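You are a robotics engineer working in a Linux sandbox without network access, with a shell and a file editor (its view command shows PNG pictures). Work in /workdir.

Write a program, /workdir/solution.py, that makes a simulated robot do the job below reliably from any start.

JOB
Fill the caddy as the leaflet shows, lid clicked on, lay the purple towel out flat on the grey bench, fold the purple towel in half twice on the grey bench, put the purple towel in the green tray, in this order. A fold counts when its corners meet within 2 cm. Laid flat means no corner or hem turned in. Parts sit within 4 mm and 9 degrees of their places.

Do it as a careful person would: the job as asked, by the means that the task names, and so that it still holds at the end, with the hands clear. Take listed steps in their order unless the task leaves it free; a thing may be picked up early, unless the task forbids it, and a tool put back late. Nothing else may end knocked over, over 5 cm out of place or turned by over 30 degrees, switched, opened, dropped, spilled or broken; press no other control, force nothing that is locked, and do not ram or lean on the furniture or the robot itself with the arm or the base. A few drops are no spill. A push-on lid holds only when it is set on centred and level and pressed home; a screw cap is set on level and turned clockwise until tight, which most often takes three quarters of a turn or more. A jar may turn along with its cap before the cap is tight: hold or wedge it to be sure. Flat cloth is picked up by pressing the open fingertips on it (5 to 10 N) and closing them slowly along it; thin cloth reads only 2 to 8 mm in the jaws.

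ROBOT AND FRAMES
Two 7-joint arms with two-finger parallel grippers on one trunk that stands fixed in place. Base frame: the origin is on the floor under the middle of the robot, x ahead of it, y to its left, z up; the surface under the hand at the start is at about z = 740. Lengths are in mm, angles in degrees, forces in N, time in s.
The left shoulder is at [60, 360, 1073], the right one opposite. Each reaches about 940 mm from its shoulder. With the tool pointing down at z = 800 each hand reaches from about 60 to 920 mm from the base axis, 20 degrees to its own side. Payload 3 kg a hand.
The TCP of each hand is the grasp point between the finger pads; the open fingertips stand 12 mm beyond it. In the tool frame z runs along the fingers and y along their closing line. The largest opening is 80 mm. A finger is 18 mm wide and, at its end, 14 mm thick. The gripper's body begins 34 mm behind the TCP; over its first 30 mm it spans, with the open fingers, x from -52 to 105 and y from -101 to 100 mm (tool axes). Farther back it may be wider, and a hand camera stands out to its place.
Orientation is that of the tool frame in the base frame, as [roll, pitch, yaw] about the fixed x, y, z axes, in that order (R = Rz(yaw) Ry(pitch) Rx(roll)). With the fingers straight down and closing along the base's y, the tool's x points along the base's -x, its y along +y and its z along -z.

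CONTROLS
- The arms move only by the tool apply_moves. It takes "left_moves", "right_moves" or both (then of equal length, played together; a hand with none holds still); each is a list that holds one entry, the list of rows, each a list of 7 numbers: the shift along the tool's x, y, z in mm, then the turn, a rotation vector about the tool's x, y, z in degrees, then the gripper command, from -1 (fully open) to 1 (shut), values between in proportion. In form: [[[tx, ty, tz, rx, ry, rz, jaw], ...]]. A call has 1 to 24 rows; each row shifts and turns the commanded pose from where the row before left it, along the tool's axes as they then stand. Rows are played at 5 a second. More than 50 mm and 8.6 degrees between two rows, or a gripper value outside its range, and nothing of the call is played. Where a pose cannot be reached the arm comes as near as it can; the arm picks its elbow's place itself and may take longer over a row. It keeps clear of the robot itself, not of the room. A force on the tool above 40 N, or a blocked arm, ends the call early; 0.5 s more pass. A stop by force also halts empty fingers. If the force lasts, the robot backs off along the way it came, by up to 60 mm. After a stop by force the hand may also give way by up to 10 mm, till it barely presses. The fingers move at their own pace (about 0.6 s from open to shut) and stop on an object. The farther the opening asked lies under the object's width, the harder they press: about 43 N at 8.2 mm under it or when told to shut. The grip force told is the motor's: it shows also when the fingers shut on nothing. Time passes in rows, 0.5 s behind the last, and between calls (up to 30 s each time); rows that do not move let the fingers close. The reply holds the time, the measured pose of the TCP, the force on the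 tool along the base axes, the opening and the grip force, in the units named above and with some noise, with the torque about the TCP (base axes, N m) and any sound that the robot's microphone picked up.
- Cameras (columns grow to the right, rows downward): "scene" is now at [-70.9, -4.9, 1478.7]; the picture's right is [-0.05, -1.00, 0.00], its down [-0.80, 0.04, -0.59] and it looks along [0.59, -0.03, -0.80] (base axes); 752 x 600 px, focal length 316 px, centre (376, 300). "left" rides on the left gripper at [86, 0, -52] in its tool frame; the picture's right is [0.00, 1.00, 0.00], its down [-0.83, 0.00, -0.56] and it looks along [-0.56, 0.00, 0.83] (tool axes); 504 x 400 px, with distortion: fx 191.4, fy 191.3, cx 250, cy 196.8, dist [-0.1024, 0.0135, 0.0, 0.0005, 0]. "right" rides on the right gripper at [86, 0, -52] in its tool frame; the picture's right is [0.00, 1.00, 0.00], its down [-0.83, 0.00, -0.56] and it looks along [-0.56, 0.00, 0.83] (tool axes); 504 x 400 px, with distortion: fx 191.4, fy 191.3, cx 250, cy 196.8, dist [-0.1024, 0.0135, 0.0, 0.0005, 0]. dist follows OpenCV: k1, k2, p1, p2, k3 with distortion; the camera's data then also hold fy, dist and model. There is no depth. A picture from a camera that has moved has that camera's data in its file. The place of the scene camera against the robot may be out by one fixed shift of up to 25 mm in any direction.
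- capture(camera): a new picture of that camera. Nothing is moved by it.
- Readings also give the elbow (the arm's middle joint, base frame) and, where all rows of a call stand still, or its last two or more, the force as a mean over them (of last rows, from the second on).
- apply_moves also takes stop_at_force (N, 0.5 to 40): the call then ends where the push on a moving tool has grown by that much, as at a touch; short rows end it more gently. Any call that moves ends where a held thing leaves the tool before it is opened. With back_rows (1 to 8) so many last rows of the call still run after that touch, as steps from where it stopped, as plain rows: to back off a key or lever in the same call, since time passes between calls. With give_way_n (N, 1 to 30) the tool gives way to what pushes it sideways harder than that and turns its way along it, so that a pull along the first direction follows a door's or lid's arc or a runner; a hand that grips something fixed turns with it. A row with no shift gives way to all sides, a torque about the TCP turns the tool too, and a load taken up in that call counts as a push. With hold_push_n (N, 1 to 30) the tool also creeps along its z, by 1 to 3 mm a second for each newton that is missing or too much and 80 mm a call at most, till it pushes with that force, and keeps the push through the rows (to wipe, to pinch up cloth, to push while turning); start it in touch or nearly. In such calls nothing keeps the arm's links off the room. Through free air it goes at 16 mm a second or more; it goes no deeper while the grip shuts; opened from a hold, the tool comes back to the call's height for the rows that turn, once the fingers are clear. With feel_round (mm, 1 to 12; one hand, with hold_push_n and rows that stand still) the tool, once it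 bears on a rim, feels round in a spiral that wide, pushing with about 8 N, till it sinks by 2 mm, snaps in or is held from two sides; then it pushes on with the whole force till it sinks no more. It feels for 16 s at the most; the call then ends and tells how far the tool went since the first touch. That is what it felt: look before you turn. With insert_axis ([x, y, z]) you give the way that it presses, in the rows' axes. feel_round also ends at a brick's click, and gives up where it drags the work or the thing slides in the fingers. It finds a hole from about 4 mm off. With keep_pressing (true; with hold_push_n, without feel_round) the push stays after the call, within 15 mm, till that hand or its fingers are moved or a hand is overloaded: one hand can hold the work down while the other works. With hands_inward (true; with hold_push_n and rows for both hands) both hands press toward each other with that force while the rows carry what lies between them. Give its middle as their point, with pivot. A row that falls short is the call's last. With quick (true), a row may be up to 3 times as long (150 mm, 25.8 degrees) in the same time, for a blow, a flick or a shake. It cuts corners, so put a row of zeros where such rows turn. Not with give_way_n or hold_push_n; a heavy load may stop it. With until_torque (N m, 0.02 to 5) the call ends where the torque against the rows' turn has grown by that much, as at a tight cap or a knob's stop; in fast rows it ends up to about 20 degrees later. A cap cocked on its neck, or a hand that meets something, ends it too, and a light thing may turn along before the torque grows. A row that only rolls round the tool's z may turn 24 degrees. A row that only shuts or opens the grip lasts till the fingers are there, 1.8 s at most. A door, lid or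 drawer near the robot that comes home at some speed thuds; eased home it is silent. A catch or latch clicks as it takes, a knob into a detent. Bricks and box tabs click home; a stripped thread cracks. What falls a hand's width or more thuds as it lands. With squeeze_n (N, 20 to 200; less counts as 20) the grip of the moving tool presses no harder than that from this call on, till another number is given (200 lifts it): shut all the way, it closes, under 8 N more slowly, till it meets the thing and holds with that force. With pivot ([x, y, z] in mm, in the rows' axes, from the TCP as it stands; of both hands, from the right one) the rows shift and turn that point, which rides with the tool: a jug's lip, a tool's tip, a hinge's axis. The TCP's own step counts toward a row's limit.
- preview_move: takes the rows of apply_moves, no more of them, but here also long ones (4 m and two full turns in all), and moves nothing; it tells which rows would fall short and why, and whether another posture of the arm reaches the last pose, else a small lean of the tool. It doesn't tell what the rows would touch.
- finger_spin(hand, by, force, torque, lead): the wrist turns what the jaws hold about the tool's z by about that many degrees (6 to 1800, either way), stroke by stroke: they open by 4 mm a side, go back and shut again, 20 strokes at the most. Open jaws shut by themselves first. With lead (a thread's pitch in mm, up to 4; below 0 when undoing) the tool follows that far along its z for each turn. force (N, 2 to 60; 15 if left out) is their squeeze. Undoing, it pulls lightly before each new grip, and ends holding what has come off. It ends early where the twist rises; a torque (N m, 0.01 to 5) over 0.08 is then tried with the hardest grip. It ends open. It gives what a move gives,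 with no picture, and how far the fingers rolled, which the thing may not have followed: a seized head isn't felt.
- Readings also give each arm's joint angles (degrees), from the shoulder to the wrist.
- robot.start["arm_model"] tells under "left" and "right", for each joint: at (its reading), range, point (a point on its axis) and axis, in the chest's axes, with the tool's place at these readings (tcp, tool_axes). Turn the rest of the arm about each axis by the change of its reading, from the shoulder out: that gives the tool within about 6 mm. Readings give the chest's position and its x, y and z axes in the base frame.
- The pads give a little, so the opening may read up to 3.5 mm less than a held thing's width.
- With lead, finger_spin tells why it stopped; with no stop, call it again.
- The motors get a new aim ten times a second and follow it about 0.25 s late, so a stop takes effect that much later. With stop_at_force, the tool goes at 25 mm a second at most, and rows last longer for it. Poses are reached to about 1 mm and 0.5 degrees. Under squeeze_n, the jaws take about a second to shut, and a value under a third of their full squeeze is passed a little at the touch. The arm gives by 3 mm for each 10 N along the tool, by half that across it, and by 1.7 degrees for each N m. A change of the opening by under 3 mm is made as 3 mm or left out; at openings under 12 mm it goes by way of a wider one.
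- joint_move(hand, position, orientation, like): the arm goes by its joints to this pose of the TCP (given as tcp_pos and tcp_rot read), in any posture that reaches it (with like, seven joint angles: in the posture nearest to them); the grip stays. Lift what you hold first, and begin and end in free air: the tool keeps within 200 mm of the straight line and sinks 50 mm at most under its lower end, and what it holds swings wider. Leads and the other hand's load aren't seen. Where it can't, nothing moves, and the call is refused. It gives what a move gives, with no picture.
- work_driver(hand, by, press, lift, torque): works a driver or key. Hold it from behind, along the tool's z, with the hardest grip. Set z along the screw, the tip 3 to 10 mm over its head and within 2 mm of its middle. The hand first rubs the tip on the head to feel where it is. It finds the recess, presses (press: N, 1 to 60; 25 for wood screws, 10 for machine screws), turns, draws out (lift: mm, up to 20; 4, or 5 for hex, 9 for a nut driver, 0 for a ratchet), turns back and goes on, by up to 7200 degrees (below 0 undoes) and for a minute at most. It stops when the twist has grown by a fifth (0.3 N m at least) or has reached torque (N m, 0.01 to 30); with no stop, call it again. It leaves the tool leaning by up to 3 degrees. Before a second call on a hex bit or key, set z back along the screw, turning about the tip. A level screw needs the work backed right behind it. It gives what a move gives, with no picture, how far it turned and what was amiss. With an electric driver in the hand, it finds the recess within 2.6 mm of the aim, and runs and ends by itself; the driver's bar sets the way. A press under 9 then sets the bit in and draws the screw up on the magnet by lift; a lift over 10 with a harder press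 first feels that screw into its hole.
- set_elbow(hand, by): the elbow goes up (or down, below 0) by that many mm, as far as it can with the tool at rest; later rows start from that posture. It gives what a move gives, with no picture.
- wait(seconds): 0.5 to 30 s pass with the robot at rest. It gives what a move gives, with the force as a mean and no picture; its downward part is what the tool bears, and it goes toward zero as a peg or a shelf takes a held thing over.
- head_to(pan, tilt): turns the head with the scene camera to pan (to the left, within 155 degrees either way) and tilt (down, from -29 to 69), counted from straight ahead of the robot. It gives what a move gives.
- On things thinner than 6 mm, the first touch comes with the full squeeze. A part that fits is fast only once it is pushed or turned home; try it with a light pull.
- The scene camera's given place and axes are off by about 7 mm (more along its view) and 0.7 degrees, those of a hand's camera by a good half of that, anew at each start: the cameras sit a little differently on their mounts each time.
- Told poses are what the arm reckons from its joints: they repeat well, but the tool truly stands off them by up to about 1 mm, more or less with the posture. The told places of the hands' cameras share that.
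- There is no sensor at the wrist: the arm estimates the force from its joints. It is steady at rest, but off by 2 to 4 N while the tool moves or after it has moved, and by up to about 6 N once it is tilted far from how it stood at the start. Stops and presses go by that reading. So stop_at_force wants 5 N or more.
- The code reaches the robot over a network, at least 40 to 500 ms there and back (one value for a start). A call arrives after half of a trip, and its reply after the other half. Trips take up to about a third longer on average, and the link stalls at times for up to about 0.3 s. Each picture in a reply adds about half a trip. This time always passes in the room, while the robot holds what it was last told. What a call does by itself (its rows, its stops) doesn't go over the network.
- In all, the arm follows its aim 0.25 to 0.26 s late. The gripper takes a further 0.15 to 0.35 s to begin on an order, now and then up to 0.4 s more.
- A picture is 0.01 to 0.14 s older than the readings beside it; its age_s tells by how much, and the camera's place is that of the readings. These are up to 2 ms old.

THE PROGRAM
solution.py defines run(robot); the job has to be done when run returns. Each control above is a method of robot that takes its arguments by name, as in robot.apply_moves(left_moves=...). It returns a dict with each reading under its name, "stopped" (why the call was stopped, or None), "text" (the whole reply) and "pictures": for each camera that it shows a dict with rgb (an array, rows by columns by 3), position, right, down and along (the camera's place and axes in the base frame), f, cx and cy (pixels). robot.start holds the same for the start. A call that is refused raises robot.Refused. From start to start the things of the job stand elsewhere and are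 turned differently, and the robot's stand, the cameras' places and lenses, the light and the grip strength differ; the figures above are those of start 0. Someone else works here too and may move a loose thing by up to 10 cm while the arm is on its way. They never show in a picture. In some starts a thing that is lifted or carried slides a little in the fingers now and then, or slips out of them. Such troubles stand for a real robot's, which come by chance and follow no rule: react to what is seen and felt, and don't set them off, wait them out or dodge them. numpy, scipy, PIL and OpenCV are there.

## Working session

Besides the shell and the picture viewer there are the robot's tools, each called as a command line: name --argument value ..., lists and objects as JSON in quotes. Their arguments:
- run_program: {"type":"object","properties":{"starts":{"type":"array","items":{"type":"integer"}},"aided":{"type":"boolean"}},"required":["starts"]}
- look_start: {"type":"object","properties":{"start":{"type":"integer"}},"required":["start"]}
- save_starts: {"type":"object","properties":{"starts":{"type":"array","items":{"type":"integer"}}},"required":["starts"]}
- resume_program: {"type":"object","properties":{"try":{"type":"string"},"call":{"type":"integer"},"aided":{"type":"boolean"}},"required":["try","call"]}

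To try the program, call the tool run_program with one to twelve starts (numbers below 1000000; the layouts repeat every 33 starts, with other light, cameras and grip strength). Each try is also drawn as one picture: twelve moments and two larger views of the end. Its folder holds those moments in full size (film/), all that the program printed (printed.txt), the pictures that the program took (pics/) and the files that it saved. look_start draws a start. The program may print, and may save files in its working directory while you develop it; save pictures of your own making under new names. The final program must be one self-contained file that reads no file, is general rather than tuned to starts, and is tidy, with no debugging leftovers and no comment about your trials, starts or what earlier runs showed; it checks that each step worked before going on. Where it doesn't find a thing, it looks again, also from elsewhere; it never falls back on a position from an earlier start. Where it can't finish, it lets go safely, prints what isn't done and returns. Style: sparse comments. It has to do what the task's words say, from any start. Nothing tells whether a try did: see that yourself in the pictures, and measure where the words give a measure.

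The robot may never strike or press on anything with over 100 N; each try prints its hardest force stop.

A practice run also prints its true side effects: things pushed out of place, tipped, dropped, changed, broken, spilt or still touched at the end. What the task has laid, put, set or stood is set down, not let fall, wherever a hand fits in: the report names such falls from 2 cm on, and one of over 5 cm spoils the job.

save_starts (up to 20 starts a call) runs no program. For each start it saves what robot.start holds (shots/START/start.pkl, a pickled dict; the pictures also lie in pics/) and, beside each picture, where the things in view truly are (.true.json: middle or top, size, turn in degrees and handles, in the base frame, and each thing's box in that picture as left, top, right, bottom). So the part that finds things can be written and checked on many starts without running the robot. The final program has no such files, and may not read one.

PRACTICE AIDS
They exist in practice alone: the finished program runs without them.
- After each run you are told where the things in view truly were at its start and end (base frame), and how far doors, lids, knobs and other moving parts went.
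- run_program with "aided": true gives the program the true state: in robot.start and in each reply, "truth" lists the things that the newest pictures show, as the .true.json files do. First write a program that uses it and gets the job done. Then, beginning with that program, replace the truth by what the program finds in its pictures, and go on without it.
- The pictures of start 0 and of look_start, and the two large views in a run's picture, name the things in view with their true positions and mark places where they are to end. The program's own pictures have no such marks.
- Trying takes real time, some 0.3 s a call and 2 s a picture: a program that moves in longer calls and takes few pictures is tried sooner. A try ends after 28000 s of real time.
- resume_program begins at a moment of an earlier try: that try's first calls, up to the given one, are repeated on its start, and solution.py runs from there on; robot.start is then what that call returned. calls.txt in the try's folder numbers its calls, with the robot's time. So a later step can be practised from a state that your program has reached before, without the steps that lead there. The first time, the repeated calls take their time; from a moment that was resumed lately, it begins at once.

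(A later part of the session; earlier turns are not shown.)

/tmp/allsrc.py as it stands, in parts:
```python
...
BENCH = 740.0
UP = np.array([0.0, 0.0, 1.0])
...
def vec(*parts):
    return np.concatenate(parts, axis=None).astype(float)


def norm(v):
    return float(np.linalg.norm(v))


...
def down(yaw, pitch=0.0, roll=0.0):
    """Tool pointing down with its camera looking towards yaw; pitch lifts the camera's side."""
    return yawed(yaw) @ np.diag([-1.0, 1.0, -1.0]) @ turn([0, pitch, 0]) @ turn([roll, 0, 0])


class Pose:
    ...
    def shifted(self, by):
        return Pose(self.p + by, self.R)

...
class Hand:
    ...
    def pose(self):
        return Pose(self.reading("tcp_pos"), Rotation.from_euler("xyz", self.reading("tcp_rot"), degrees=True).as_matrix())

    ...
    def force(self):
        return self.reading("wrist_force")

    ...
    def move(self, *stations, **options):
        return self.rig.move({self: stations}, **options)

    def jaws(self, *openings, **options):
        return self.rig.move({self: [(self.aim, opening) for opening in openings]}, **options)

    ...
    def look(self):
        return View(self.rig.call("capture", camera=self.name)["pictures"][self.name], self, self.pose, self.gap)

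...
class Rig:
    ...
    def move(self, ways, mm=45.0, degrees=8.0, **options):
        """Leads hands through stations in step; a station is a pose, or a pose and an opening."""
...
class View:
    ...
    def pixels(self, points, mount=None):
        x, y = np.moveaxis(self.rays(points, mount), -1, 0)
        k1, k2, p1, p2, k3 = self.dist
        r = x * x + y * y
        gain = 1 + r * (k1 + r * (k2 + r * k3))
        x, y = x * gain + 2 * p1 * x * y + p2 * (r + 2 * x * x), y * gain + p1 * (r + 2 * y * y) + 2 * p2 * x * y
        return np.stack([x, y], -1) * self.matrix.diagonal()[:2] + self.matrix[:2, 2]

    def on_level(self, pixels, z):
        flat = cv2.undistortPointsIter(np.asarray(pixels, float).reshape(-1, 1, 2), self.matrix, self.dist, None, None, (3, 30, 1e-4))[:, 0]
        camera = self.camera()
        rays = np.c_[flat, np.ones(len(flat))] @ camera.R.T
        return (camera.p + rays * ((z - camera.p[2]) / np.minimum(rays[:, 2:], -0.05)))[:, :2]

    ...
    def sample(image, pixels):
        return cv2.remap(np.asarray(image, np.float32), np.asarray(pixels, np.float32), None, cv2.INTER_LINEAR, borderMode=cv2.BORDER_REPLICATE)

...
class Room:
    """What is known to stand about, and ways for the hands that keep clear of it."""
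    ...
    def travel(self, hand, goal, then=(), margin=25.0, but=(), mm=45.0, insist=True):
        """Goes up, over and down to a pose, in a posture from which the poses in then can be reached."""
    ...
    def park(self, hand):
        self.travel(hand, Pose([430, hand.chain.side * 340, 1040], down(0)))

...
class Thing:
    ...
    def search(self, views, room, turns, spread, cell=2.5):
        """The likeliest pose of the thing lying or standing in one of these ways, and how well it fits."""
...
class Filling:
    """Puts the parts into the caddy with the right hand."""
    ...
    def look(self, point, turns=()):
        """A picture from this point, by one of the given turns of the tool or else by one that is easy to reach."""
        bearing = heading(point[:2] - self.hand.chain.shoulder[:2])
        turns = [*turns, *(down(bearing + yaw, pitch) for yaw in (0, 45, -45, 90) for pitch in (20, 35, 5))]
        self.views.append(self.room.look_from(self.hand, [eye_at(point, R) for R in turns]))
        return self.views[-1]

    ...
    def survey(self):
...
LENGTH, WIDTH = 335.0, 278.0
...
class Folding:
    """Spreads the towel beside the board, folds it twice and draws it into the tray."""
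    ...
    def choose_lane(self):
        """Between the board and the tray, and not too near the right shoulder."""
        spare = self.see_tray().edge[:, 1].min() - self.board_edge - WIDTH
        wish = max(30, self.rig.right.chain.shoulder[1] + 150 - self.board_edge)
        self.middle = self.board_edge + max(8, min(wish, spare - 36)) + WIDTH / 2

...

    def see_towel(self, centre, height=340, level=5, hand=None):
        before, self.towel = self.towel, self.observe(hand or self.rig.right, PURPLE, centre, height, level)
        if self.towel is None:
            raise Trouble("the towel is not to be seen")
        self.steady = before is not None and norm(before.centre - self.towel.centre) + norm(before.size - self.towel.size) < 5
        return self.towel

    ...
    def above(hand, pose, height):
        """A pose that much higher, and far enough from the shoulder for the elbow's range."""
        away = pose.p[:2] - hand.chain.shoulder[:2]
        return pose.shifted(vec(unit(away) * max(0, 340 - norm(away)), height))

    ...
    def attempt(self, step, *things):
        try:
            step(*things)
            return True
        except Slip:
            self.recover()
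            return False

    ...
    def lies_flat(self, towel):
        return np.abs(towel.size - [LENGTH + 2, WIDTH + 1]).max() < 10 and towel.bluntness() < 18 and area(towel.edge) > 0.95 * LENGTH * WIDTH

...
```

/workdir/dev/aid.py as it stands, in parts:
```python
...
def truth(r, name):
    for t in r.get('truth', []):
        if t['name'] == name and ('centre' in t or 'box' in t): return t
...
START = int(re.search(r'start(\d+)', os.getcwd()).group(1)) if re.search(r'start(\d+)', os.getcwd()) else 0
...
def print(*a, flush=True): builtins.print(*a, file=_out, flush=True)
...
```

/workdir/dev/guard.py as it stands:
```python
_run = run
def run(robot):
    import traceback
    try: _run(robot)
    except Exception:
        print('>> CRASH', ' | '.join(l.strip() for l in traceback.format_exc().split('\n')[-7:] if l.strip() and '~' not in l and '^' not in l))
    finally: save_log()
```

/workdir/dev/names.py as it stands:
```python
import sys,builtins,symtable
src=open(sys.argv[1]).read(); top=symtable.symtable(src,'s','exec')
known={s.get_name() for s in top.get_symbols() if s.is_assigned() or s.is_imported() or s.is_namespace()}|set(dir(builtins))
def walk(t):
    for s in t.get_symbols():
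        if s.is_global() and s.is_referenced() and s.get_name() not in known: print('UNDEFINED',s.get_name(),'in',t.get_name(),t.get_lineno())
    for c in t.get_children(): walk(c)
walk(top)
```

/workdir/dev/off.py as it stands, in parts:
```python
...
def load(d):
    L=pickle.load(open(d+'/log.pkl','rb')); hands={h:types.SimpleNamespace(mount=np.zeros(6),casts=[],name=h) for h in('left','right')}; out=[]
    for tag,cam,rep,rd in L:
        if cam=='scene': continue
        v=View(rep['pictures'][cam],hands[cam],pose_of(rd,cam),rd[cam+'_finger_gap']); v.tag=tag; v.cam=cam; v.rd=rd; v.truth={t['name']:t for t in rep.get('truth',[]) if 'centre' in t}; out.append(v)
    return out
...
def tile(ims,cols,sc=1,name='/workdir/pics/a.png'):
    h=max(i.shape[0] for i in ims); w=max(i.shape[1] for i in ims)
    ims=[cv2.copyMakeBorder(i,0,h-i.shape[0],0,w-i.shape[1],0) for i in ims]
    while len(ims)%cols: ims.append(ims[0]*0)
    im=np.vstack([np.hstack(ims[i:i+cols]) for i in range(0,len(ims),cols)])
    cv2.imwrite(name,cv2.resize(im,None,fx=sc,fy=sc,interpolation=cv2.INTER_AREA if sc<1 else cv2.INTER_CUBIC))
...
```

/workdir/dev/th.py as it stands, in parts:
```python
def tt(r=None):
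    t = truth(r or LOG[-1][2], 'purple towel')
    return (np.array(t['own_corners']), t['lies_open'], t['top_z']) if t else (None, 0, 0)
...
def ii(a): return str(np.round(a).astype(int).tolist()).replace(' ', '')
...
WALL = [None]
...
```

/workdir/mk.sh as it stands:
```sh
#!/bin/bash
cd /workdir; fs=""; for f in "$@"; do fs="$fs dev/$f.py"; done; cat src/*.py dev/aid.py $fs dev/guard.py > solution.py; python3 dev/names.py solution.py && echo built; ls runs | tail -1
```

```bash
cd /workdir; cat dev/w2.py | cut -c1-220 | head -60; echo ....; cat dev/w4.py | cut -c1-220 | head -50; for r in 020 021 022 023 024 025 026 027 028 029 030 031; do for d in runs/$r*; do echo "== $d"; cat $d/out.txt $d/printed.txt 2>/dev/null | grep -E '^(>>|REP|==)' | tail -6 | cut -c1-200; done; done
```

```text
from shapes import *
V=load('/workdir/runs/019_start4'); V[0].hand.mount=np.array([1.5,1,3.9,.5,0,-.1])
P={p.name:p for p in make_parts()}
ims=[]
for i in (24,25,29,30,38,39,36,40,16):
    v=V[i]; n=v.tag.split()[0]; t=v.truth[NAMES[n]]; p=P[n]
    pose=Pose(np.array(t['centre'])-p.middle,yawed(t['yaw']+90))
    im=draw(v,p.pieces,pose,sc=2,crop=105)
    cv2.putText(im,'%d %s'%(i,v.tag),(4,16),0,.5,(0,255,0),1); ims.append(im)
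tile(ims,3)
....
from shapes import *
V=load('/workdir/runs/019_start4'); V[0].hand.mount=np.array([1.5,1,3.9,.5,0,-.1])
P={p.name:p for p in make_parts()}
W=dict(stick=5,file=18,pen=8,block=70,jar=40,lid=42,bottle=15,brush=33)
ims=[]
for i in (24,25,29,30,38,39,16,8,12,20,34):
    v=V[i]; n=v.tag.split()[0]; t=v.truth[NAMES[n]]; p=P[n]
    pose=Pose(np.array(t['centre'])-p.middle-UP*(2.5 if n=='brush' else 0),yawed(t['yaw']+90))
    F=types.SimpleNamespace(hand=types.SimpleNamespace(gap=v.rd['right_finger_gap']),room=types.SimpleNamespace(screens=lambda:[]))
    held=v.tool.inv()*pose
    h,s=Filling.in_hand(F,p,types.SimpleNamespace(width=W[n]),held,v)
    q=v.tool*h
    print(i,n,'%.2f'%s,'middle',q(p.middle)-pose(p.middle),'foot',q.p-pose.p,'tilt %.1f'%q.tilt,t['tilt'], v.rd['right_finger_gap'])
cad=make_caddy()
for i in (22,27,36,37,26,31,40):
    v=V[i]; n=v.tag.split()[0]; t=v.truth[NAMES[n]]; p=P[n]
    pose=Pose(np.array(t['centre'])-p.middle,yawed(t['yaw']+90))
    scr=[(cad.pieces[0],Pose([558.5,-253,748])),(Piece(cuboid(15,54,0,22)),Pose([317,-313,748]))]
    q,s=fit(p.pieces,pose,[v],IN_SOCKET,scr,Pose(pose([0,0,22])),(9,5,2.5,1.2,1))
    print(i,v.tag,'%.2f'%s,q(p.middle)-pose(p.middle),'%.1f'%q.tilt,t['tilt'])
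== runs/020_start211
== runs/021_start211
== runs/022_start211
== runs/023_start211
== runs/024_start211
== runs/025_start211
== runs/026_start211
== runs/027_start211
== runs/028_start211
== runs/029_start211
== runs/030_start211
== runs/031_start211
```

```bash
cd /workdir; ls runs/025*; cat dev/tw2.py | cut -c1-200 | head -70; for r in 020 022 024 025 027 029 031; do for d in runs/$r*; do echo "== $d"; cat $d/out.txt $d/printed.txt 2>/dev/null | grep -vE '^(#|   )' | tail -5 | cut -c1-220; done; done
```

```text
calls.txt
film
film.png
log.pkl
out.txt
pics
printed.txt
solution.py
RUN = int(re.search(r'(\d+)_start', os.getcwd()).group(1)) if re.search(r'(\d+)_start', os.getcwd()) else 0
def tw(rig, name, cam='scene'):
    tag(name)
    t = truth(rig.call('capture', camera=cam), 'purple towel')
    if t is None and cam == 'scene': return tw(rig, name, 'left')
    c = np.array(t['own_corners'])
    print('TOWEL', name, '#%d' % rig.n, c.astype(int).tolist(), t['lies_open'], t['top_z'], 'spread %.0f' % max(norm(a[:2] - b[:2]) for a in c for b in c))
    return c[:, :2]
def close_on(rig, hands, force=7, n=12, pre=4, drift=None):
    ways = {}
    for h in hands:
        o = h.opening
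        os_ = [o] * pre + list(np.linspace(o, 0, n + 1)[1:]) + [0, 0]
        d = np.zeros(3) if drift is None else drift[h]
        ways[h] = [(h.aim.shifted(h.aim.R[:, 0] * 0.1 * (i % 2) + d * (o - x) / o), x) for i, x in enumerate(os_)]
    r = rig.move(ways, hold_push_n=force)
    if r['stopped']: rig.move({h: [(h.aim, 0)] * 2 for h in hands})
def pair(rig, mid):
    def run(*pts, **kw):
        pts = [(*p, *(0, 0, 0)[len(p) - 2:]) for p in pts]
        rig.move({h: [(Pose([x, mid + s * 117 - (slack if s > 0 else 0), z], down(-90 * s)), o) for x, z, o, slack, _ in pts] for h, s in ((rig.right, -1), (rig.left, 1))}, **kw)
    return run
def corner_pinch(rig, c, i=2, j=3, z=759):
    L, R = rig.left, rig.right
    e = unit(c[j] - c[i]); n = -across(e); a = heading(e)
    gr, gl = Pose(vec(c[i] + 20 * e + 25 * n, z), down(a)), Pose(vec(c[j] - 20 * e + 25 * n, z), down(a - 180))
    rig.move({R: [(gr.at_height(850), 40), (gr, 40)], L: [(gl.at_height(850), 40), (gl, 40)]})
    close_on(rig, [R, L])
    rig.move({R: [gr.at_height(800)], L: [gl.at_height(800)]}, mm=25)
def end_carry(rig, c, moving, fixed, short=28, d=80, o=60, roll=25, hand=None):
    L = hand or rig.left
    end, home = c[list(moving)].mean(0), c[list(fixed)].mean(0)
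    v = unit(home - end); u = across(v); u = u * np.sign(u[0]); a = heading(u); ax = -across(v)
    edge = min(c[i] @ v for i in moving)
    p = u * (end @ u + d) + v * (edge + o / 2 - 8)
    def P(f, z, r=0, o=0): return (Pose(vec(p + f * v, z), turn(vec(ax * r, 0)) @ down(a)), o)
    L.move(P(0, 850, 6, o), P(0, 761, 6, o))
    close_on(rig, [L], force=8, n=17, drift={L: vec(v * o / 2, 0)})
    tw(rig, 'pinched2', L.name)
    f0 = o / 2; f1 = home @ v - p @ v - 50 - short
    L.move(P(f0, 790), P(f0 + 35, 835), P((f0 + f1) / 2 + 10, 850, 10), P(f1 - 25, 825, 20), P(f1, 790, roll), mm=20)
    tw(rig, 'down2')
    L.move(P(f1, 790, roll, 40), P(f1, 790, roll, 40), P(f1 + 5, 840, 10, 40), P(f1, 900, 0, 40), mm=25)
    L.move(Pose(vec(home + 130 * u - 60 * v, 930), down(0, 20)))
    return tw(rig, 'fold2', L.name)
def mid_lift(rig, c, roll=15, bias=0, o=50):
    L, R = rig.left, rig.right
    u = unit(c[0] + c[1] - c[2] - c[3]); v = across(u); a = heading(v)
    pr, pl = (c[1] + c[2]) / 2 + 26 * v + bias * u, (c[0] + c[3]) / 2 - 26 * v + bias * u
    def run(pts, **kw):
        rig.move({h: [(Pose(vec(p + f * u, z), turn(vec(-v * r, 0)) @ down(y)), o) for f, z, r, o in pts] for h, p, y in ((R, pr, a), (L, pl, a - 180))}, **kw)
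    run([(0, 850, 0, o), (0, 759, 0, o)])
    close_on(rig, [R, L])
    run([(0, 800, 0, 0), (50, 928, roll, 0), (90, 928, roll, 0)], mm=28)
    tw(rig, 'hang1')
    run([(50, 885, roll, 0), (0, 845, min(roll, 30), 0), (-70, 785, 15, 0), (-100, 764, 15, 0)], mm=20)
    run([(-100, 766, 15, 30), (-100, 766, 15, 30), (-115, 820, 0, 30), (-20, 930, 0, 30)], mm=35)
    return tw(rig, 'fold1', 'left')
def still(hand, n): return [hand.aim.shifted([0.1 * (i % 2), 0, 0]) for i in range(n)]
def offs(name, c, u, v):
    d = (c - c[2]) @ np.array([u, v]).T
    print('OFFS', name, np.round(d).astype(int).tolist(), 'spread %.0f' % max(norm(a - b) for a in c for b in c))
class End:
    def __init__(s, rig, c, moving, fixed, d=80, o=60, hand=None):
        s.rig, s.L, s.o = rig, hand or rig.left, o
        end, s.home = c[list(moving)].mean(0), c[list(fixed)].mean(0)
        s.v = v = unit(s.home - end); u = across(v); s.u = u = u * np.sign(u[0]); s.a = heading(u)
        edge = min(c[i] @ v for i in moving)
        s.p = u * (end @ u - d) + v * edge; s.len = (s.home - s.p) @ v
    def P(s, f, z, r=0, o=0, du=0):
== runs/020_start211
TOWEL down1 #11 [[314, 169, 743], [333, -99, 744], [363, -94, 752], [347, 171, 748]] 0.49 769.0 spread 270
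TOWEL fold1 #15 [[318, 169, 743], [358, -103, 744], [389, -100, 749], [338, 169, 749]] 0.5 771.0 spread 278
TOWEL pinched2 #18 [[339, 167, 743], [358, -103, 744], [389, -100, 749], [357, 161, 751]] 0.45 778.0 spread 272
TOWEL down2 #20 [[366, 19, 791], [358, -103, 743], [389, -100, 749], [379, 7, 798]] 0.26 804.0 spread 122
TOWEL fold2 #23 [[363, -67, 789], [358, -103, 744], [390, -100, 749], [372, -76, 782]] 0.28 792.0 spread 43
== runs/022_start211
TOWEL down1 #3 [[323, 163, 743], [332, -100, 744], [360, -95, 755], [345, 161, 749]] 0.48 773.0 spread 263
TOWEL fold1 #7 [[321, 167, 743], [336, -105, 743], [356, -104, 751], [324, 160, 749]] 0.49 771.0 spread 273
TOWEL pinched2 #10 [[352, 162, 743], [335, -104, 744], [355, -103, 750], [342, 158, 747]] 0.44 777.0 spread 267
TOWEL down2 #12 [[350, -17, 789], [335, -104, 743], [355, -103, 749], [339, -28, 798]] 0.25 805.0 spread 88
TOWEL fold2 #15 [[346, -91, 786], [335, -104, 743], [355, -104, 749], [337, -100, 787]] 0.25 792.0 spread 20
== runs/024_start211
TOWEL down1 #4 [[523, 179, 744], [524, -96, 745], [472, -96, 771], [460, 162, 760]] 0.49 784.0 spread 280
TOWEL fold1 #8 [[523, 179, 744], [524, -96, 745], [462, -105, 757], [436, 167, 755]] 0.5 766.0 spread 290
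TOWEL pinched2 #11 [[502, 177, 744], [523, -97, 745], [464, -106, 758], [428, 157, 766]] 0.45 778.0 spread 286
TOWEL down2 #13 [[490, 26, 789], [524, -96, 745], [471, -110, 760], [447, -18, 813]] 0.23 814.0 spread 137
TOWEL fold2 #16 [[504, 15, 773], [524, -96, 745], [470, -109, 751], [449, -125, 755]] 0.25 792.0 spread 150
== runs/025_start211
TOWEL start #1 [[604, 179, 744], [604, -99, 745], [283, -98, 743], [281, 174, 743]] 0.96 751.0 spread 424
TOWEL hang1 #5 [[551, 177, 778], [551, -96, 780], [531, -98, 749], [536, 175, 745]] 0.08 931.0 spread 276
TOWEL fold1 #8 [[487, 177, 756], [487, -98, 751], [514, -97, 743], [445, 169, 743]] 0.45 773.0 spread 275
TOWEL dragged #15 [[488, 177, 754], [488, -97, 751], [515, -97, 743], [445, 170, 743]] 0.45 773.0 spread 276
TOWEL dragged #22 [[488, 177, 754], [491, -98, 752], [518, -96, 743], [445, 170, 743]] 0.46 773.0 spread 276
== runs/027_start211
TOWEL hang #6 [[493, -16, 963], [503, -34, 747], [490, -35, 743], [484, 5, 956]] 0.14 978.0 spread 43
TOWEL half #8 [[491, 72, 788], [503, -35, 749], [491, -37, 744], [479, 68, 765]] 0.29 807.0 spread 109
TOWEL down2 #10 [[486, 34, 771], [516, -70, 749], [505, -74, 743], [477, 34, 766]] 0.28 791.0 spread 112
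TOWEL fold2 #13 [[499, -101, 755], [518, -97, 749], [507, -100, 743], [499, -56, 761]] 0.28 777.0 spread 45
OFFS fold2 [[-8, 1], [11, -3], [0, 0], [-9, -44]] spread 45
== runs/029_start211
TOWEL start #1 [[328, 177, 743], [332, -98, 744], [529, -95, 865], [518, 176, 853]] 0.64 879.0 spread 338
TOWEL down1 #3 [[328, 178, 743], [327, -98, 744], [372, -104, 775], [361, 167, 763]] 0.5 788.0 spread 285
TOWEL fold1 #7 [[328, 178, 743], [326, -98, 743], [336, -104, 747], [334, 170, 749]] 0.51 765.0 spread 282
TOWEL fold2 #13 [[325, -99, 762], [325, -98, 743], [329, -104, 745], [320, -111, 755]] 0.27 773.0 spread 14
OFFS fold2 [[-4, -5], [-4, -6], [0, 0], [-9, 7]] spread 14
== runs/031_start211
TOWEL start #1 [[328, 177, 743], [332, -98, 744], [529, -95, 865], [518, 176, 853]] 0.64 879.0 spread 338
TOWEL down1 #3 [[328, 178, 743], [329, -98, 744], [366, -104, 778], [350, 168, 774]] 0.48 790.0 spread 285
TOWEL fold1 #7 [[328, 178, 743], [328, -99, 743], [320, -100, 746], [319, 168, 748]] 0.49 761.0 spread 278
TOWEL fold2 #13 [[326, -96, 763], [327, -99, 743], [316, -102, 746], [316, -109, 755]] 0.27 783.0 spread 16
OFFS fold2 [[10, -6], [11, -3], [0, 0], [0, 7]] spread 16
```

```bash
cd /workdir; cat > dev/lv.py <<'E'
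import sys,glob,re,numpy as np
for p in sys.argv[1].split(','):
  for d in sorted(glob.glob('/workdir/runs/%s*'%p)):
    L=open(d+'/out.txt').read().split('\n'); print('==',d[14:]); last=''; ref=None; prev=None
    for l in L:
        if l.startswith('#'): last=l
        if l.startswith('     live') and re.search(sys.argv[2],last[:40]):
            c=np.array(eval(l.split()[1]))[[1,2,3,0]]
            if ref is None: ref=np.r_[c[0,:2],740]
            s=str((c-ref).tolist()).replace(' ','')
            if s!=prev: print(last.split(' t=')[0][:34].ljust(34),[(np.array(eval(x))-ref).round().astype(int).tolist() for x in re.findall(r' p(\[.*?\])',last)],re.findall(r'gap (\S+)',last),s,l.split()[2])
            prev=s
E
python3 dev/lv.py 050,046_start34,049 'fold_along|draw_in' | cut -c1-170 | head -90
```

```text
== 050_start22
#554 fold_along pinch apply        [[84, 541, 300]] ['30.4'] [[0,0,3],[4,-2,9],[7,275,9],[-6,276,3]] 763.0
#559 fold_along pinch apply {'hold [[72, 252, 20]] ['6.8'] [[-1,2,3],[3,0,9],[18,273,8],[3,275,3]] 767.0
#560 fold_along pinch apply        [[70, 250, 46]] ['4.8'] [[-1,2,3],[3,0,9],[11,266,40],[-1,269,31]] 788.0
#561 fold_along apply              [[71, 22, 54]] ['4.8'] [[-2,0,3],[3,-2,9],[10,10,55],[-2,24,52]] 795.0
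#562 fold_along apply              [[72, -3, 134]] ['34.8'] [[-2,0,3],[3,-2,9],[7,-9,17],[-8,12,21]] 776.0
#574 draw_in pinch apply {'hold_pu [[76, 108, 20]] ['12.6'] [[-4,-1,3],[0,-3,9],[5,-10,17],[-9,11,22]] 775.0
#575 draw_in pinch apply           [[74, 108, 46]] ['10.2'] [[-5,0,3],[0,-2,9],[4,-9,17],[-10,13,21]] 800.0
#576 draw_in apply                 [[67, 502, 42]] ['10.6'] [[-13,397,7],[-9,396,13],[-4,388,21],[-22,414,25]] 795.0
#577 draw_in apply                 [[68, 503, 111]] ['39.6'] [[-14,398,7],[-9,397,13],[-6,390,21],[-23,415,24]] 779.0
== 050_start24
#474 fold_along pinch apply        [[91, 440, 300]] ['30.0'] [[0,0,3],[9,-7,8],[9,271,9],[-5,276,3]] 763.0
#478 fold_along pinch apply        [[72, 264, 22]] ['38.2'] [[0,0,3],[9,-7,8],[9,271,9],[-5,275,3]] 763.0
#479 fold_along pinch apply {'hold [[73, 251, 17]] ['6.0'] [[-3,4,3],[6,-2,8],[25,273,9],[10,278,3]] 768.0
#480 fold_along pinch apply        [[73, 248, 45]] ['5.6'] [[-2,4,3],[6,-2,8],[22,266,39],[12,276,11]] 791.0
#481 fold_along apply              [[73, 20, 53]] ['5.0'] [[-3,3,3],[6,-3,8],[20,-8,42],[10,2,32]] 812.0
#482 fold_along apply              [[74, -6, 133]] ['35.0'] [[-3,3,3],[6,-3,9],[18,-18,14],[8,-1,20]] 779.0
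#493 draw_in pinch apply           [[77, 124, 29]] ['52.0'] [[-3,3,3],[6,-3,9],[17,-18,14],[8,-1,21]] 779.0
#494 draw_in pinch apply {'hold_pu [[80, 105, 21]] ['12.0'] [[-2,2,3],[7,-4,9],[19,-19,14],[8,-2,22]] 777.0
#495 draw_in pinch apply           [[79, 104, 47]] ['9.6'] [[-4,4,3],[5,-2,9],[18,-18,15],[6,-1,21]] 800.0
#496 draw_in apply                 [[88, 502, 53]] ['9.4'] [[-1,418,7],[6,414,13],[14,398,21],[1,415,27]] 806.0
#497 draw_in apply                 [[89, 534, 42]] ['9.6'] [[-6,449,7],[1,445,13],[9,430,22],[-3,448,27]] 796.0
#498 draw_in apply                 [[89, 534, 111]] ['39.6'] [[-6,448,7],[0,444,13],[8,429,21],[-4,448,27]] 789.0
== 050_start5
#455 fold_along pinch apply        [[85, 446, 300]] ['29.9'] [[0,0,3],[7,-4,8],[7,274,9],[-4,278,3]] 758.0
#460 fold_along pinch apply {'hold [[73, 250, 18]] ['6.1'] [[-2,7,3],[5,3,8],[29,276,21],[23,277,4]] 767.0
#461 fold_along pinch apply        [[73, 248, 46]] ['5.4'] [[-2,7,3],[5,3,8],[31,273,28],[16,278,12]] 790.0
#462 fold_along apply              [[73, 20, 55]] ['4.8'] [[-2,7,3],[5,3,8],[30,-8,56],[14,22,56]] 801.0
#463 fold_along apply              [[74, -6, 134]] ['35.0'] [[-2,7,3],[4,3,9],[17,-24,13],[7,4,24]] 780.0
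#474 draw_in pinch apply           [[76, 126, 30]] ['51.7'] [[-2,7,3],[4,3,9],[17,-24,13],[6,4,24]] 780.0
#475 draw_in pinch apply {'hold_pu [[78, 106, 22]] ['11.2'] [[-3,10,3],[3,6,9],[15,-21,13],[4,8,24]] 778.0
#476 draw_in pinch apply           [[77, 106, 47]] ['9.9'] [[-4,13,3],[2,8,9],[14,-19,13],[3,9,23]] 799.0
#477 draw_in apply                 [[65, 498, 43]] ['9.9'] [[-21,409,7],[-16,406,13],[-8,382,20],[-18,406,27]] 796.0
#478 draw_in apply                 [[64, 498, 112]] ['39.8'] [[-21,409,7],[-16,406,13],[-8,382,19],[-19,406,27]] 780.0
== 046_start34
#55 fold_along pinch apply         [[76, 439, 300]] ['24.9'] [[0,0,5],[10,-7,7],[7,267,9],[3,278,3]] 757.0
#60 fold_along pinch apply {'hold_ [[80, 247, 17]] ['5.3'] [[0,2,5],[9,-5,8],[17,267,16],[22,275,3]] 765.0
#61 fold_along pinch apply         [[80, 246, 47]] ['5.1'] [[0,2,6],[9,-5,8],[12,261,43],[16,265,39]] 795.0
#62 fold_along apply               [[76, 22, 55]] ['4.6'] [[-1,2,6],[9,-5,7],[6,17,61],[11,25,57]] 809.0
#63 fold_along apply               [[76, -3, 134]] ['35.5'] [[-1,2,4],[9,-5,8],[5,-13,15],[2,4,22]] 776.0
#75 draw_in pinch apply {'hold_pus [[80, 110, 20]] ['10.6'] [[-2,4,4],[8,-3,9],[4,-11,15],[1,6,22]] 775.0
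#76 draw_in pinch apply            [[79, 111, 47]] ['9.7'] [[-1,4,4],[8,-4,9],[4,-11,15],[1,6,22]] 798.0
#77 draw_in apply                  [[73, 500, 47]] ['9.5'] [[-24,416,8],[-15,409,13],[-21,399,20],[-24,415,27]] 792.0
#78 draw_in apply                  [[77, 516, 42]] ['9.3'] [[-23,430,8],[-14,424,13],[-20,413,20],[-22,430,27]] 787.0
#79 draw_in apply                  [[78, 516, 111]] ['40.5'] [[-23,430,8],[-14,424,13],[-20,413,20],[-23,432,27]] 786.0
== 049_start133
#157 fold_along pinch apply        [[74, 438, 300]] ['30.0'] [[0,0,8],[11,-6,8],[0,268,9],[-11,278,3]] 759.0
#162 fold_along pinch apply {'hold [[68, 252, 22]] ['4.4'] [[-2,4,8],[9,-3,8],[10,269,11],[1,279,7]] 764.0
#163 fold_along pinch apply        [[68, 251, 45]] ['4.4'] [[-2,4,8],[9,-3,8],[8,265,36],[0,274,33]] 787.0
#164 fold_along apply              [[74, 26, 53]] ['4.0'] [[-3,-1,8],[8,-7,8],[12,11,49],[5,12,42]] 796.0
#165 fold_along apply              [[75, 0, 134]] ['35.2'] [[-3,-1,7],[8,-7,8],[16,-10,20],[5,4,19]] 789.0
== 049_start142
#59 fold_along pinch apply         [[84, 438, 300]] ['29.9'] [[0,0,3],[8,-7,7],[7,269,9],[0,277,3]] 758.0
#64 fold_along pinch apply {'hold_ [[79, 252, 18]] ['4.8'] [[-2,7,4],[6,0,7],[17,271,10],[10,279,3]] 765.0
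#65 fold_along pinch apply         [[78, 249, 45]] ['4.6'] [[-2,7,4],[6,0,7],[17,271,26],[13,278,17]] 792.0
#66 fold_along apply               [[75, 18, 53]] ['4.6'] [[-2,6,4],[6,0,8],[5,3,48],[1,13,48]] 803.0
#67 fold_along apply               [[75, -7, 133]] ['35.4'] [[-2,6,3],[5,-1,9],[3,-12,15],[-3,1,22]] 775.0
== 049_start149
#59 fold_along pinch apply         [[83, 443, 300]] ['30.1'] [[0,0,7],[9,-7,8],[6,271,9],[-4,277,3]] 759.0
#64 fold_along pinch apply {'hold_ [[74, 252, 19]] ['4.5'] [[-2,3,7],[7,-3,8],[14,268,9],[4,275,3]] 763.0
#65 fold_along pinch apply         [[73, 250, 47]] ['4.3'] [[-2,3,7],[7,-3,8],[8,264,38],[1,270,30]] 790.0
#66 fold_along apply               [[71, 22, 55]] ['4.2'] [[-2,1,7],[7,-5,8],[6,7,52],[-4,17,47]] 796.0
#67 fold_along apply               [[71, -3, 135]] ['35.2'] [[-3,1,5],[7,-6,8],[4,-10,17],[-7,7,22]] 779.0
```

```bash
cd /workdir/dev; cat > pk.py <<'E'
from off import *
ims=[]
for d in sum((runs(p) for p in sys.argv[1].split(',')),[]):
    V=[v for v in load(d) if 'purple towel' in v.truth and v.truth['purple towel']['lies_open']<.35 and 'see_towel' in v.tag and v.cam=='right']
    if not V: continue
    v=V[0]; c=np.array(v.truth['purple towel']['own_corners'],float)[[1,2,3,0]]
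    S=4; g=np.stack(np.meshgrid(np.arange(170,-50,-1/S*1.5),np.arange(200,-30,-1/S*1.5)),-1)[...,::-1]+c[0,:2]
    g=np.stack(np.meshgrid(np.arange(70,-50,-1/3),np.arange(70,-40,-1/3)),-1)[...,::-1]+c[0,:2]
    im=v.sample(v.rgb,v.pixels(np.dstack([g,np.full(g.shape[:2],755.)])))
    im=np.clip(im[...,::-1]*1.5,0,255).astype(np.uint8).copy()
    for n,p in zip('ABCD',c):
        q=v.on_level(v.pixels(p[None]),755)[0]-c[0,:2]; u=(int((50-q[1]+20)*3),int((70-q[0])*3))
        cv2.circle(im,u,2,(0,255,0),-1); cv2.putText(im,n,(u[0]+3,u[1]+12),0,.4,(0,255,0),1)
    cv2.putText(im,d[14:],(2,14),0,.5,(0,255,255),1); ims.append(im)
tile(ims,3)
E
python3 pk.py 050,046_start34,046_start43,049_start142
```

```text
(no output)
```

View /workdir/pics/a.png

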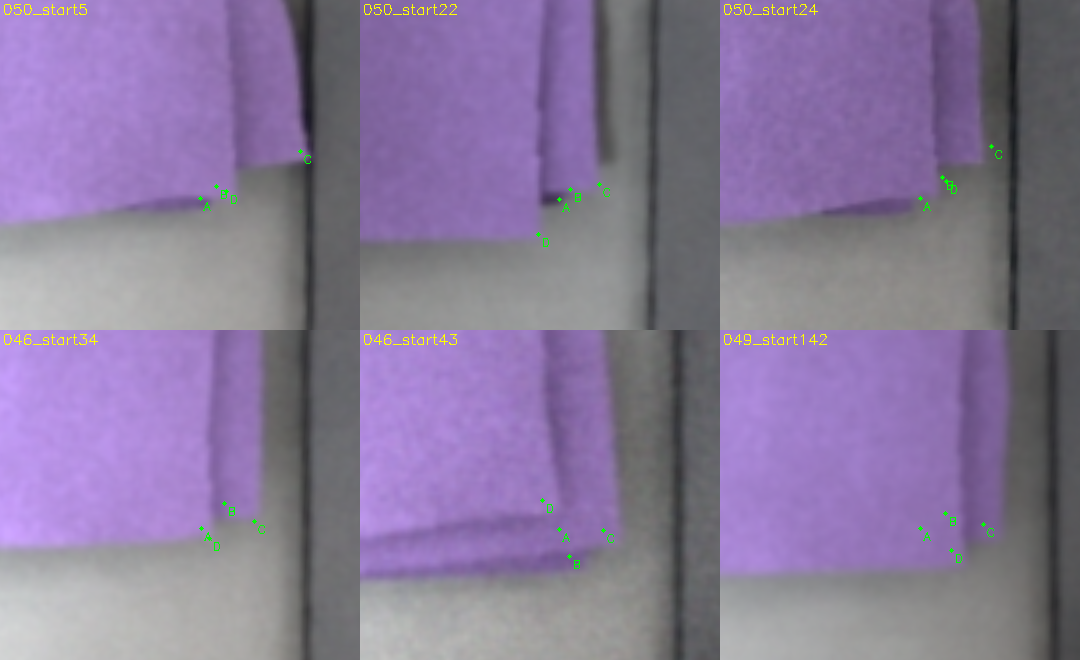

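```bash
cd /workdir; cat > dev/x3.py <<'E'
def now(T):
    c = tt(T.rig.state)[0]
    if c is None: T.rig.right.look(); c = tt()[0]
    return c[[1, 2, 3, 0], :2]
def strip_s(c): return 'R%s L%s' % (ii(c[1] - c[0]), ii(c[2] - c[3]))
def pack_s(c): return 'B%s C%s D%s =%.0f' % (*[ii(p - c[0]) for p in c[1:]], max(norm(p - q) for p in c for q in c))
def drag(T, places, by, z, opening=0, yaw=-90):
    rig = T.rig
    for h, p in places.items():
        h.jaws(opening)
        R = down(yaw, -7) if len(places) > 1 and h is rig.left else down(yaw)
        T.room.travel(h, T.above(h, Pose(vec(p, BENCH + 12 + z), R), 45), [Pose(vec(p, BENCH + 12 + z), R)], 10)
    c0 = now(T)
    at = {h: Pose(vec(p, BENCH + 12 + z), h.aim.R) for h, p in places.items()}
    rig.move({h: [q.shifted(20 * UP), q] for h, q in at.items()}, mm=10)
    f = [round(h.force[2], 1) for h in at]; zz = [round(h.pose.p[2] - 752, 1) for h in at]; p0 = [h.pose.p for h in at]
    rig.move({h: [q.shifted(vec(by, 0))] for h, q in at.items()}, mm=4); c1 = now(T); mv = [ii((h.pose.p - p)[:2]) for h, p in zip(at, p0)]
    rig.move({h: [q.shifted(vec(by, 40))] for h, q in at.items()}, mm=12); c2 = now(T)
    return 'by%s z%s f%s mv%s held%s after%s' % (ii(by), zz, f, mv[0], ii(c1 - c0), ii(c2 - c0)), c2
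def run(robot):
    rig = Rig(robot); room = Room(rig); F = Filling(rig, room)
    room.park(rig.left); F.survey(); WALL[0] = room
    T = Folding(rig, room); T.choose_lane(); V = VARS[START]
    lane, half = vec(T.near + LENGTH / 2, T.middle), vec(T.near + 120, T.middle)
    towel = T.see_towel(lane)
    for k in range(4):
        if T.lies_flat(towel): break
        T.attempt(T.spread, towel); towel = T.see_towel(lane)
    T.attempt(T.fold_across, towel, V['e']); towel = T.see_towel(half, 260, 8); c = now(T)
    print('>> RES fold1', V['e'], strip_s(c))
    for by, z, inset, side in V.get('strip', ()):
        mid = (c[0] + c[3]) / 2
        s, c = drag(T, {rig.right: mid + [inset, -side], rig.left: mid + [inset, side]} if side else {rig.right: mid + [inset, 0]}, by, z, 0 if side else 70, -90 if side else 0)
        print('>> RES  ', inset, side, s, strip_s(c))
    towel = T.see_towel(half, 260, 8)
    T.attempt(T.fold_along, towel); towel = T.see_towel(towel.centre - [0, 60], 260, 12); c = now(T)
    print('>> RES fold2', pack_s(c))
    for by, z, at, opening in V.get('pack', ()):
        s, c = drag(T, {rig.right: c[0] + at}, by, z, opening)
        print('>> RES  ', at, opening, s, pack_s(c))
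    towel = T.see_towel(towel.centre, 260, 12)
E
cat > dev/vars.py <<'E'
VARS = {
 34: dict(e=(-3, -10), strip=[((0, -10), 8, 35, 117), ((0, -10), 5, 35, 117), ((-8, 0), 5, 35, 117), ((8, 10), 5, 35, 117)],
          pack=[((0, -12), 20, (30, 40), 0), ((0, -12), 16, (30, 40), 0), ((0, -12), 12, (30, 40), 0), ((-10, 0), 14, (30, 40), 0), ((10, 0), 14, (30, 40), 0), ((0, 12), 14, (30, 40), 0)]),
 43: dict(e=(-3, -10), 
          pack=[((0, -12), 16, (65, 40), 70), ((0, -12), 12, (65, 40), 70), ((0, -12), 9, (65, 40), 70), ((-10, 0), 12, (65, 40), 70), ((10, 0), 12, (65, 40), 70), ((0, 12), 12, (65, 40), 70)]),
 50: dict(e=(-9, -9), strip=[((0, -10), 8, 40, 0), ((0, -10), 5, 40, 0), ((-8, 0), 5, 40, 0), ((0, -10), 3, 40, 0)],
          pack=[((0, -15), 20, (30, 90), 0), ((0, -15), 15, (30, 90), 0), ((0, -12), 14, (130, 40), 0), ((0, 12), 14, (130, 40), 0)]),
}
E
./mk.sh vars th x3
```

```text
built
050_start5
```

run_program --starts '[34,43,50]' --aided true

```text
start 34: the program ran to its end; ended at 234 s after 146 calls; force stops 0; side effects: none; picture: runs/051_start34/film.png
truly, at the start (base frame, mm): hand cream jar middle [460.0, -186.0, 765.0], turned -140.0 degrees; nail oil bottle middle [390.0, -272.0, 781.0], turned 7.0 degrees; sanding block middle [296.0, -214.0, 760.0], turned -22.0 degrees; nail file middle [316.0, -275.0, 805.0], turned -90.0 degrees; cuticle stick middle [317.0, -312.0, 805.0], turned -90.0 degrees; dotting pen middle [318.0, -352.0, 806.0], turned -90.0 degrees; dusting brush middle [474.0, -287.0, 787.0], turned 163.0 degrees; cream jar lid middle [388.0, -213.0, 754.0], turned -90.0 degrees; purple towel middle [444.0, 48.0, 754.0], its own corners [[460.0, 60.0, 743.0], [557.0, -28.0, 746.0], [390.0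, -109.0, 743.0], [325.0, 146.0, 743.0]], 48% lying open; grey bench top [648.0, 52.0, 740.0], turned -90.0 degrees; green tray top [421.0, 373.0, 744.0], turned -103.0 degrees; wooden caddy middle [558.0, -253.0, 762.0], turned -90.0 degrees; caddy work board middle [453.0, -253.0, 755.0], turned -90.0 degrees; caddy leaflet middle [795.0, 15.0, 873.0], turned -105.0 degrees; green tray middle [421.0, 373.0, 749.0], turned -103.0 degrees; pink t-shirt middle [762.0, 486.0, 775.0], its own corners (two of the hem, then the upper outer ends) [[786.0, 426.0, 741.0], [739.0, 476.0, 741.0], [772.0, 593.0, 741.0], [800.0, 510.0, 741.0]], the middle of its top edge [783.0, 502.0, 817.0], 17% lying open
truly, at the end (base frame, mm): hand cream jar middle [460.0, -186.0, 765.0], turned -140.0 degrees; nail oil bottle middle [390.0, -272.0, 781.0], turned 7.0 degrees; sanding block middle [296.0, -214.0, 760.0], turned -22.0 degrees; nail file middle [316.0, -275.0, 805.0], turned -90.0 degrees; cuticle stick middle [317.0, -312.0, 805.0], turned -90.0 degrees; dotting pen middle [318.0, -352.0, 806.0], turned -90.0 degrees; dusting brush middle [474.0, -287.0, 787.0], turned 163.0 degrees; cream jar lid middle [388.0, -213.0, 754.0], turned -90.0 degrees; purple towel middle [432.0, -58.0, 752.0], its own corners [[372.0, -129.0, 766.0], [351.0, -118.0, 745.0], [362.0, -134.0, 751.0], [362.0, -140.0, 757.0]], 28% lying open; grey bench top [648.0, 52.0, 740.0], turned -90.0 degrees; green tray top [421.0, 373.0, 744.0], turned -103.0 degrees; wooden caddy middle [558.0, -253.0, 762.0], turned -90.0 degrees; caddy work board middle [453.0, -253.0, 755.0], turned -90.0 degrees; green tray middle [421.0, 373.0, 749.0], turned -103.0 degrees; caddy leaflet middle [795.0, 15.0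, 873.0], turned -105.0 degrees; pink t-shirt middle [762.0, 486.0, 775.0], its own corners (two of the hem, then the upper outer ends) [[786.0, 426.0, 741.0], [739.0, 476.0, 741.0], [772.0, 593.0, 741.0], [800.0, 510.0, 741.0]], the middle of its top edge [783.0, 502.0, 817.0], 17% lying open

start 43: the program ran to its end; ended at 188 s after 107 calls; force stops 0; side effects: none; picture: runs/051_start43/film.png
truly, at the start (base frame, mm): hand cream jar middle [453.0, -173.0, 765.0], turned -90.0 degrees; nail oil bottle middle [477.0, -251.0, 781.0], turned 44.0 degrees; sanding block middle [292.0, -179.0, 760.0], turned 28.0 degrees; nail file middle [316.0, -275.0, 805.0], turned -90.0 degrees; cuticle stick middle [317.0, -312.0, 805.0], turned -90.0 degrees; dotting pen middle [318.0, -352.0, 806.0], turned -90.0 degrees; dusting brush middle [403.0, -303.0, 787.0], turned -35.0 degrees; cream jar lid middle [388.0, -213.0, 754.0], turned -90.0 degrees; purple towel middle [444.0, 48.0, 754.0], its own corners [[460.0, 60.0, 743.0], [557.0, -28.0, 746.0], [390.0, -109.0, 743.0], [325.0, 146.0, 743.0]], 48% lying open; grey bench top [648.0, 52.0, 740.0], turned -90.0 degrees; green tray top [469.0, 380.0, 744.0], turned -99.0 degrees; wooden caddy middle [558.0, -253.0, 762.0], turned -90.0 degrees; caddy work board middle [453.0, -253.0, 755.0], turned -90.0 degrees; caddy leaflet middle [796.0, -27.0, 873.0], turned -106.0 degrees
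truly, at the end (base frame, mm): hand cream jar middle [453.0, -173.0, 765.0], turned -90.0 degrees; nail oil bottle middle [477.0, -251.0, 781.0], turned 44.0 degrees; sanding block middle [292.0, -179.0, 760.0], turned 28.0 degrees; nail file middle [316.0, -275.0, 805.0], turned -90.0 degrees; cuticle stick middle [317.0, -312.0, 805.0], turned -90.0 degrees; dotting pen middle [318.0, -352.0, 806.0], turned -90.0 degrees; dusting brush middle [403.0, -303.0, 787.0], turned -35.0 degrees; cream jar lid middle [388.0, -213.0, 754.0], turned -90.0 degrees; purple towel middle [427.0, -57.0, 751.0], its own corners [[350.0, -113.0, 764.0], [348.0, -114.0, 743.0], [353.0, -122.0, 747.0], [346.0, -129.0, 758.0]], 29% lying open; grey bench top [648.0, 52.0, 740.0], turned -90.0 degrees; green tray top [469.0, 380.0, 744.0], turned -99.0 degrees; wooden caddy middle [558.0, -253.0, 762.0], turned -90.0 degrees; caddy work board middle [453.0, -253.0, 755.0], turned -90.0 degrees; green tray middle [469.0, 380.0, 749.0], turned -99.0 degrees; caddy leaflet middle [796.0, -27.0, 873.0], turned -106.0 degrees; pink t-shirt middle [762.0, 486.0, 775.0], its own corners (two of the hem, then the upper outer ends) [[786.0, 426.0, 741.0], [739.0, 476.0, 741.0], [772.0, 593.0, 741.0], [800.0, 510.0, 741.0]], the middle of its top edge [783.0, 502.0, 817.0], 17% lying open

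start 50: the program ran to its end; ended at 214 s after 120 calls; force stops 0; side effects: none; picture: runs/051_start50/film.png
truly, at the start (base frame, mm): hand cream jar middle [453.0, -173.0, 765.0], turned -90.0 degrees; nail oil bottle middle [353.0, -300.0, 781.0], turned 117.0 degrees; sanding block middle [297.0, -181.0, 760.0], turned 110.0 degrees; nail file middle [316.0, -275.0, 805.0], turned -90.0 degrees; cuticle stick middle [317.0, -312.0, 805.0], turned -90.0 degrees; dotting pen middle [318.0, -352.0, 806.0], turned -90.0 degrees; dusting brush middle [407.0, -291.0, 787.0], turned 65.0 degrees; cream jar lid middle [377.0, -199.0, 754.0], turned 147.0 degrees; purple towel middle [444.0, 48.0, 754.0], its own corners [[460.0, 60.0, 743.0], [557.0, -28.0, 746.0], [390.0, -109.0, 743.0], [325.0, 146.0, 743.0]], 48% lying open; grey bench top [648.0, 52.0, 740.0], turned -90.0 degrees; green tray top [476.0, 382.0, 744.0], turned -108.0 degrees; wooden caddy middle [558.0, -253.0, 762.0], turned -90.0 degrees; caddy work board middle [453.0, -253.0, 755.0], turned -90.0 degrees; green tray middle [476.0, 382.0, 749.0], turned -108.0 degrees; caddy leaflet middle [816.0, -6.0, 873.0], turned -75.0 degrees; pink t-shirt middle [762.0, 486.0, 775.0], its own corners (two of the hem, then the upper outer ends) [[786.0, 426.0, 741.0], [739.0, 476.0, 741.0], [772.0, 593.0, 741.0], [800.0, 510.0, 741.0]], the middle of its top edge [783.0, 502.0, 817.0], 17% lying open
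truly, at the end (base frame, mm): hand cream jar middle [453.0, -173.0, 765.0], turned -90.0 degrees; nail oil bottle middle [353.0, -300.0, 781.0], turned 117.0 degrees; sanding block middle [297.0, -181.0, 760.0], turned 110.0 degrees; nail file middle [316.0, -275.0, 805.0], turned -90.0 degrees; cuticle stick middle [317.0, -312.0, 805.0], turned -90.0 degrees; dotting pen middle [318.0, -352.0, 806.0], turned -90.0 degrees; dusting brush middle [407.0, -291.0, 787.0], turned 65.0 degrees; cream jar lid middle [377.0, -199.0, 754.0], turned 147.0 degrees; purple towel middle [422.0, -63.0, 752.0], its own corners [[340.0, -127.0, 763.0], [346.0, -130.0, 743.0], [354.0, -130.0, 749.0], [354.0, -143.0, 755.0]], 28% lying open; grey bench top [648.0, 52.0, 740.0], turned -90.0 degrees; wooden caddy middle [558.0, -253.0, 762.0], turned -90.0 degrees; caddy work board middle [453.0, -253.0, 755.0], turned -90.0 degrees; green tray middle [476.0, 382.0, 749.0], turned -108.0 degrees; caddy leaflet middle [816.0, -6.0, 873.0], turned -75.0 degrees; pink t-shirt middle [762.0, 486.0, 775.0], its own corners (two of the hem, then the upper outer ends) [[786.0, 426.0, 741.0], [739.0, 476.0, 741.0], [772.0, 593.0, 741.0], [800.0, 510.0, 741.0]], the middle of its top edge [783.0, 502.0, 817.0], 17% lying open
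```

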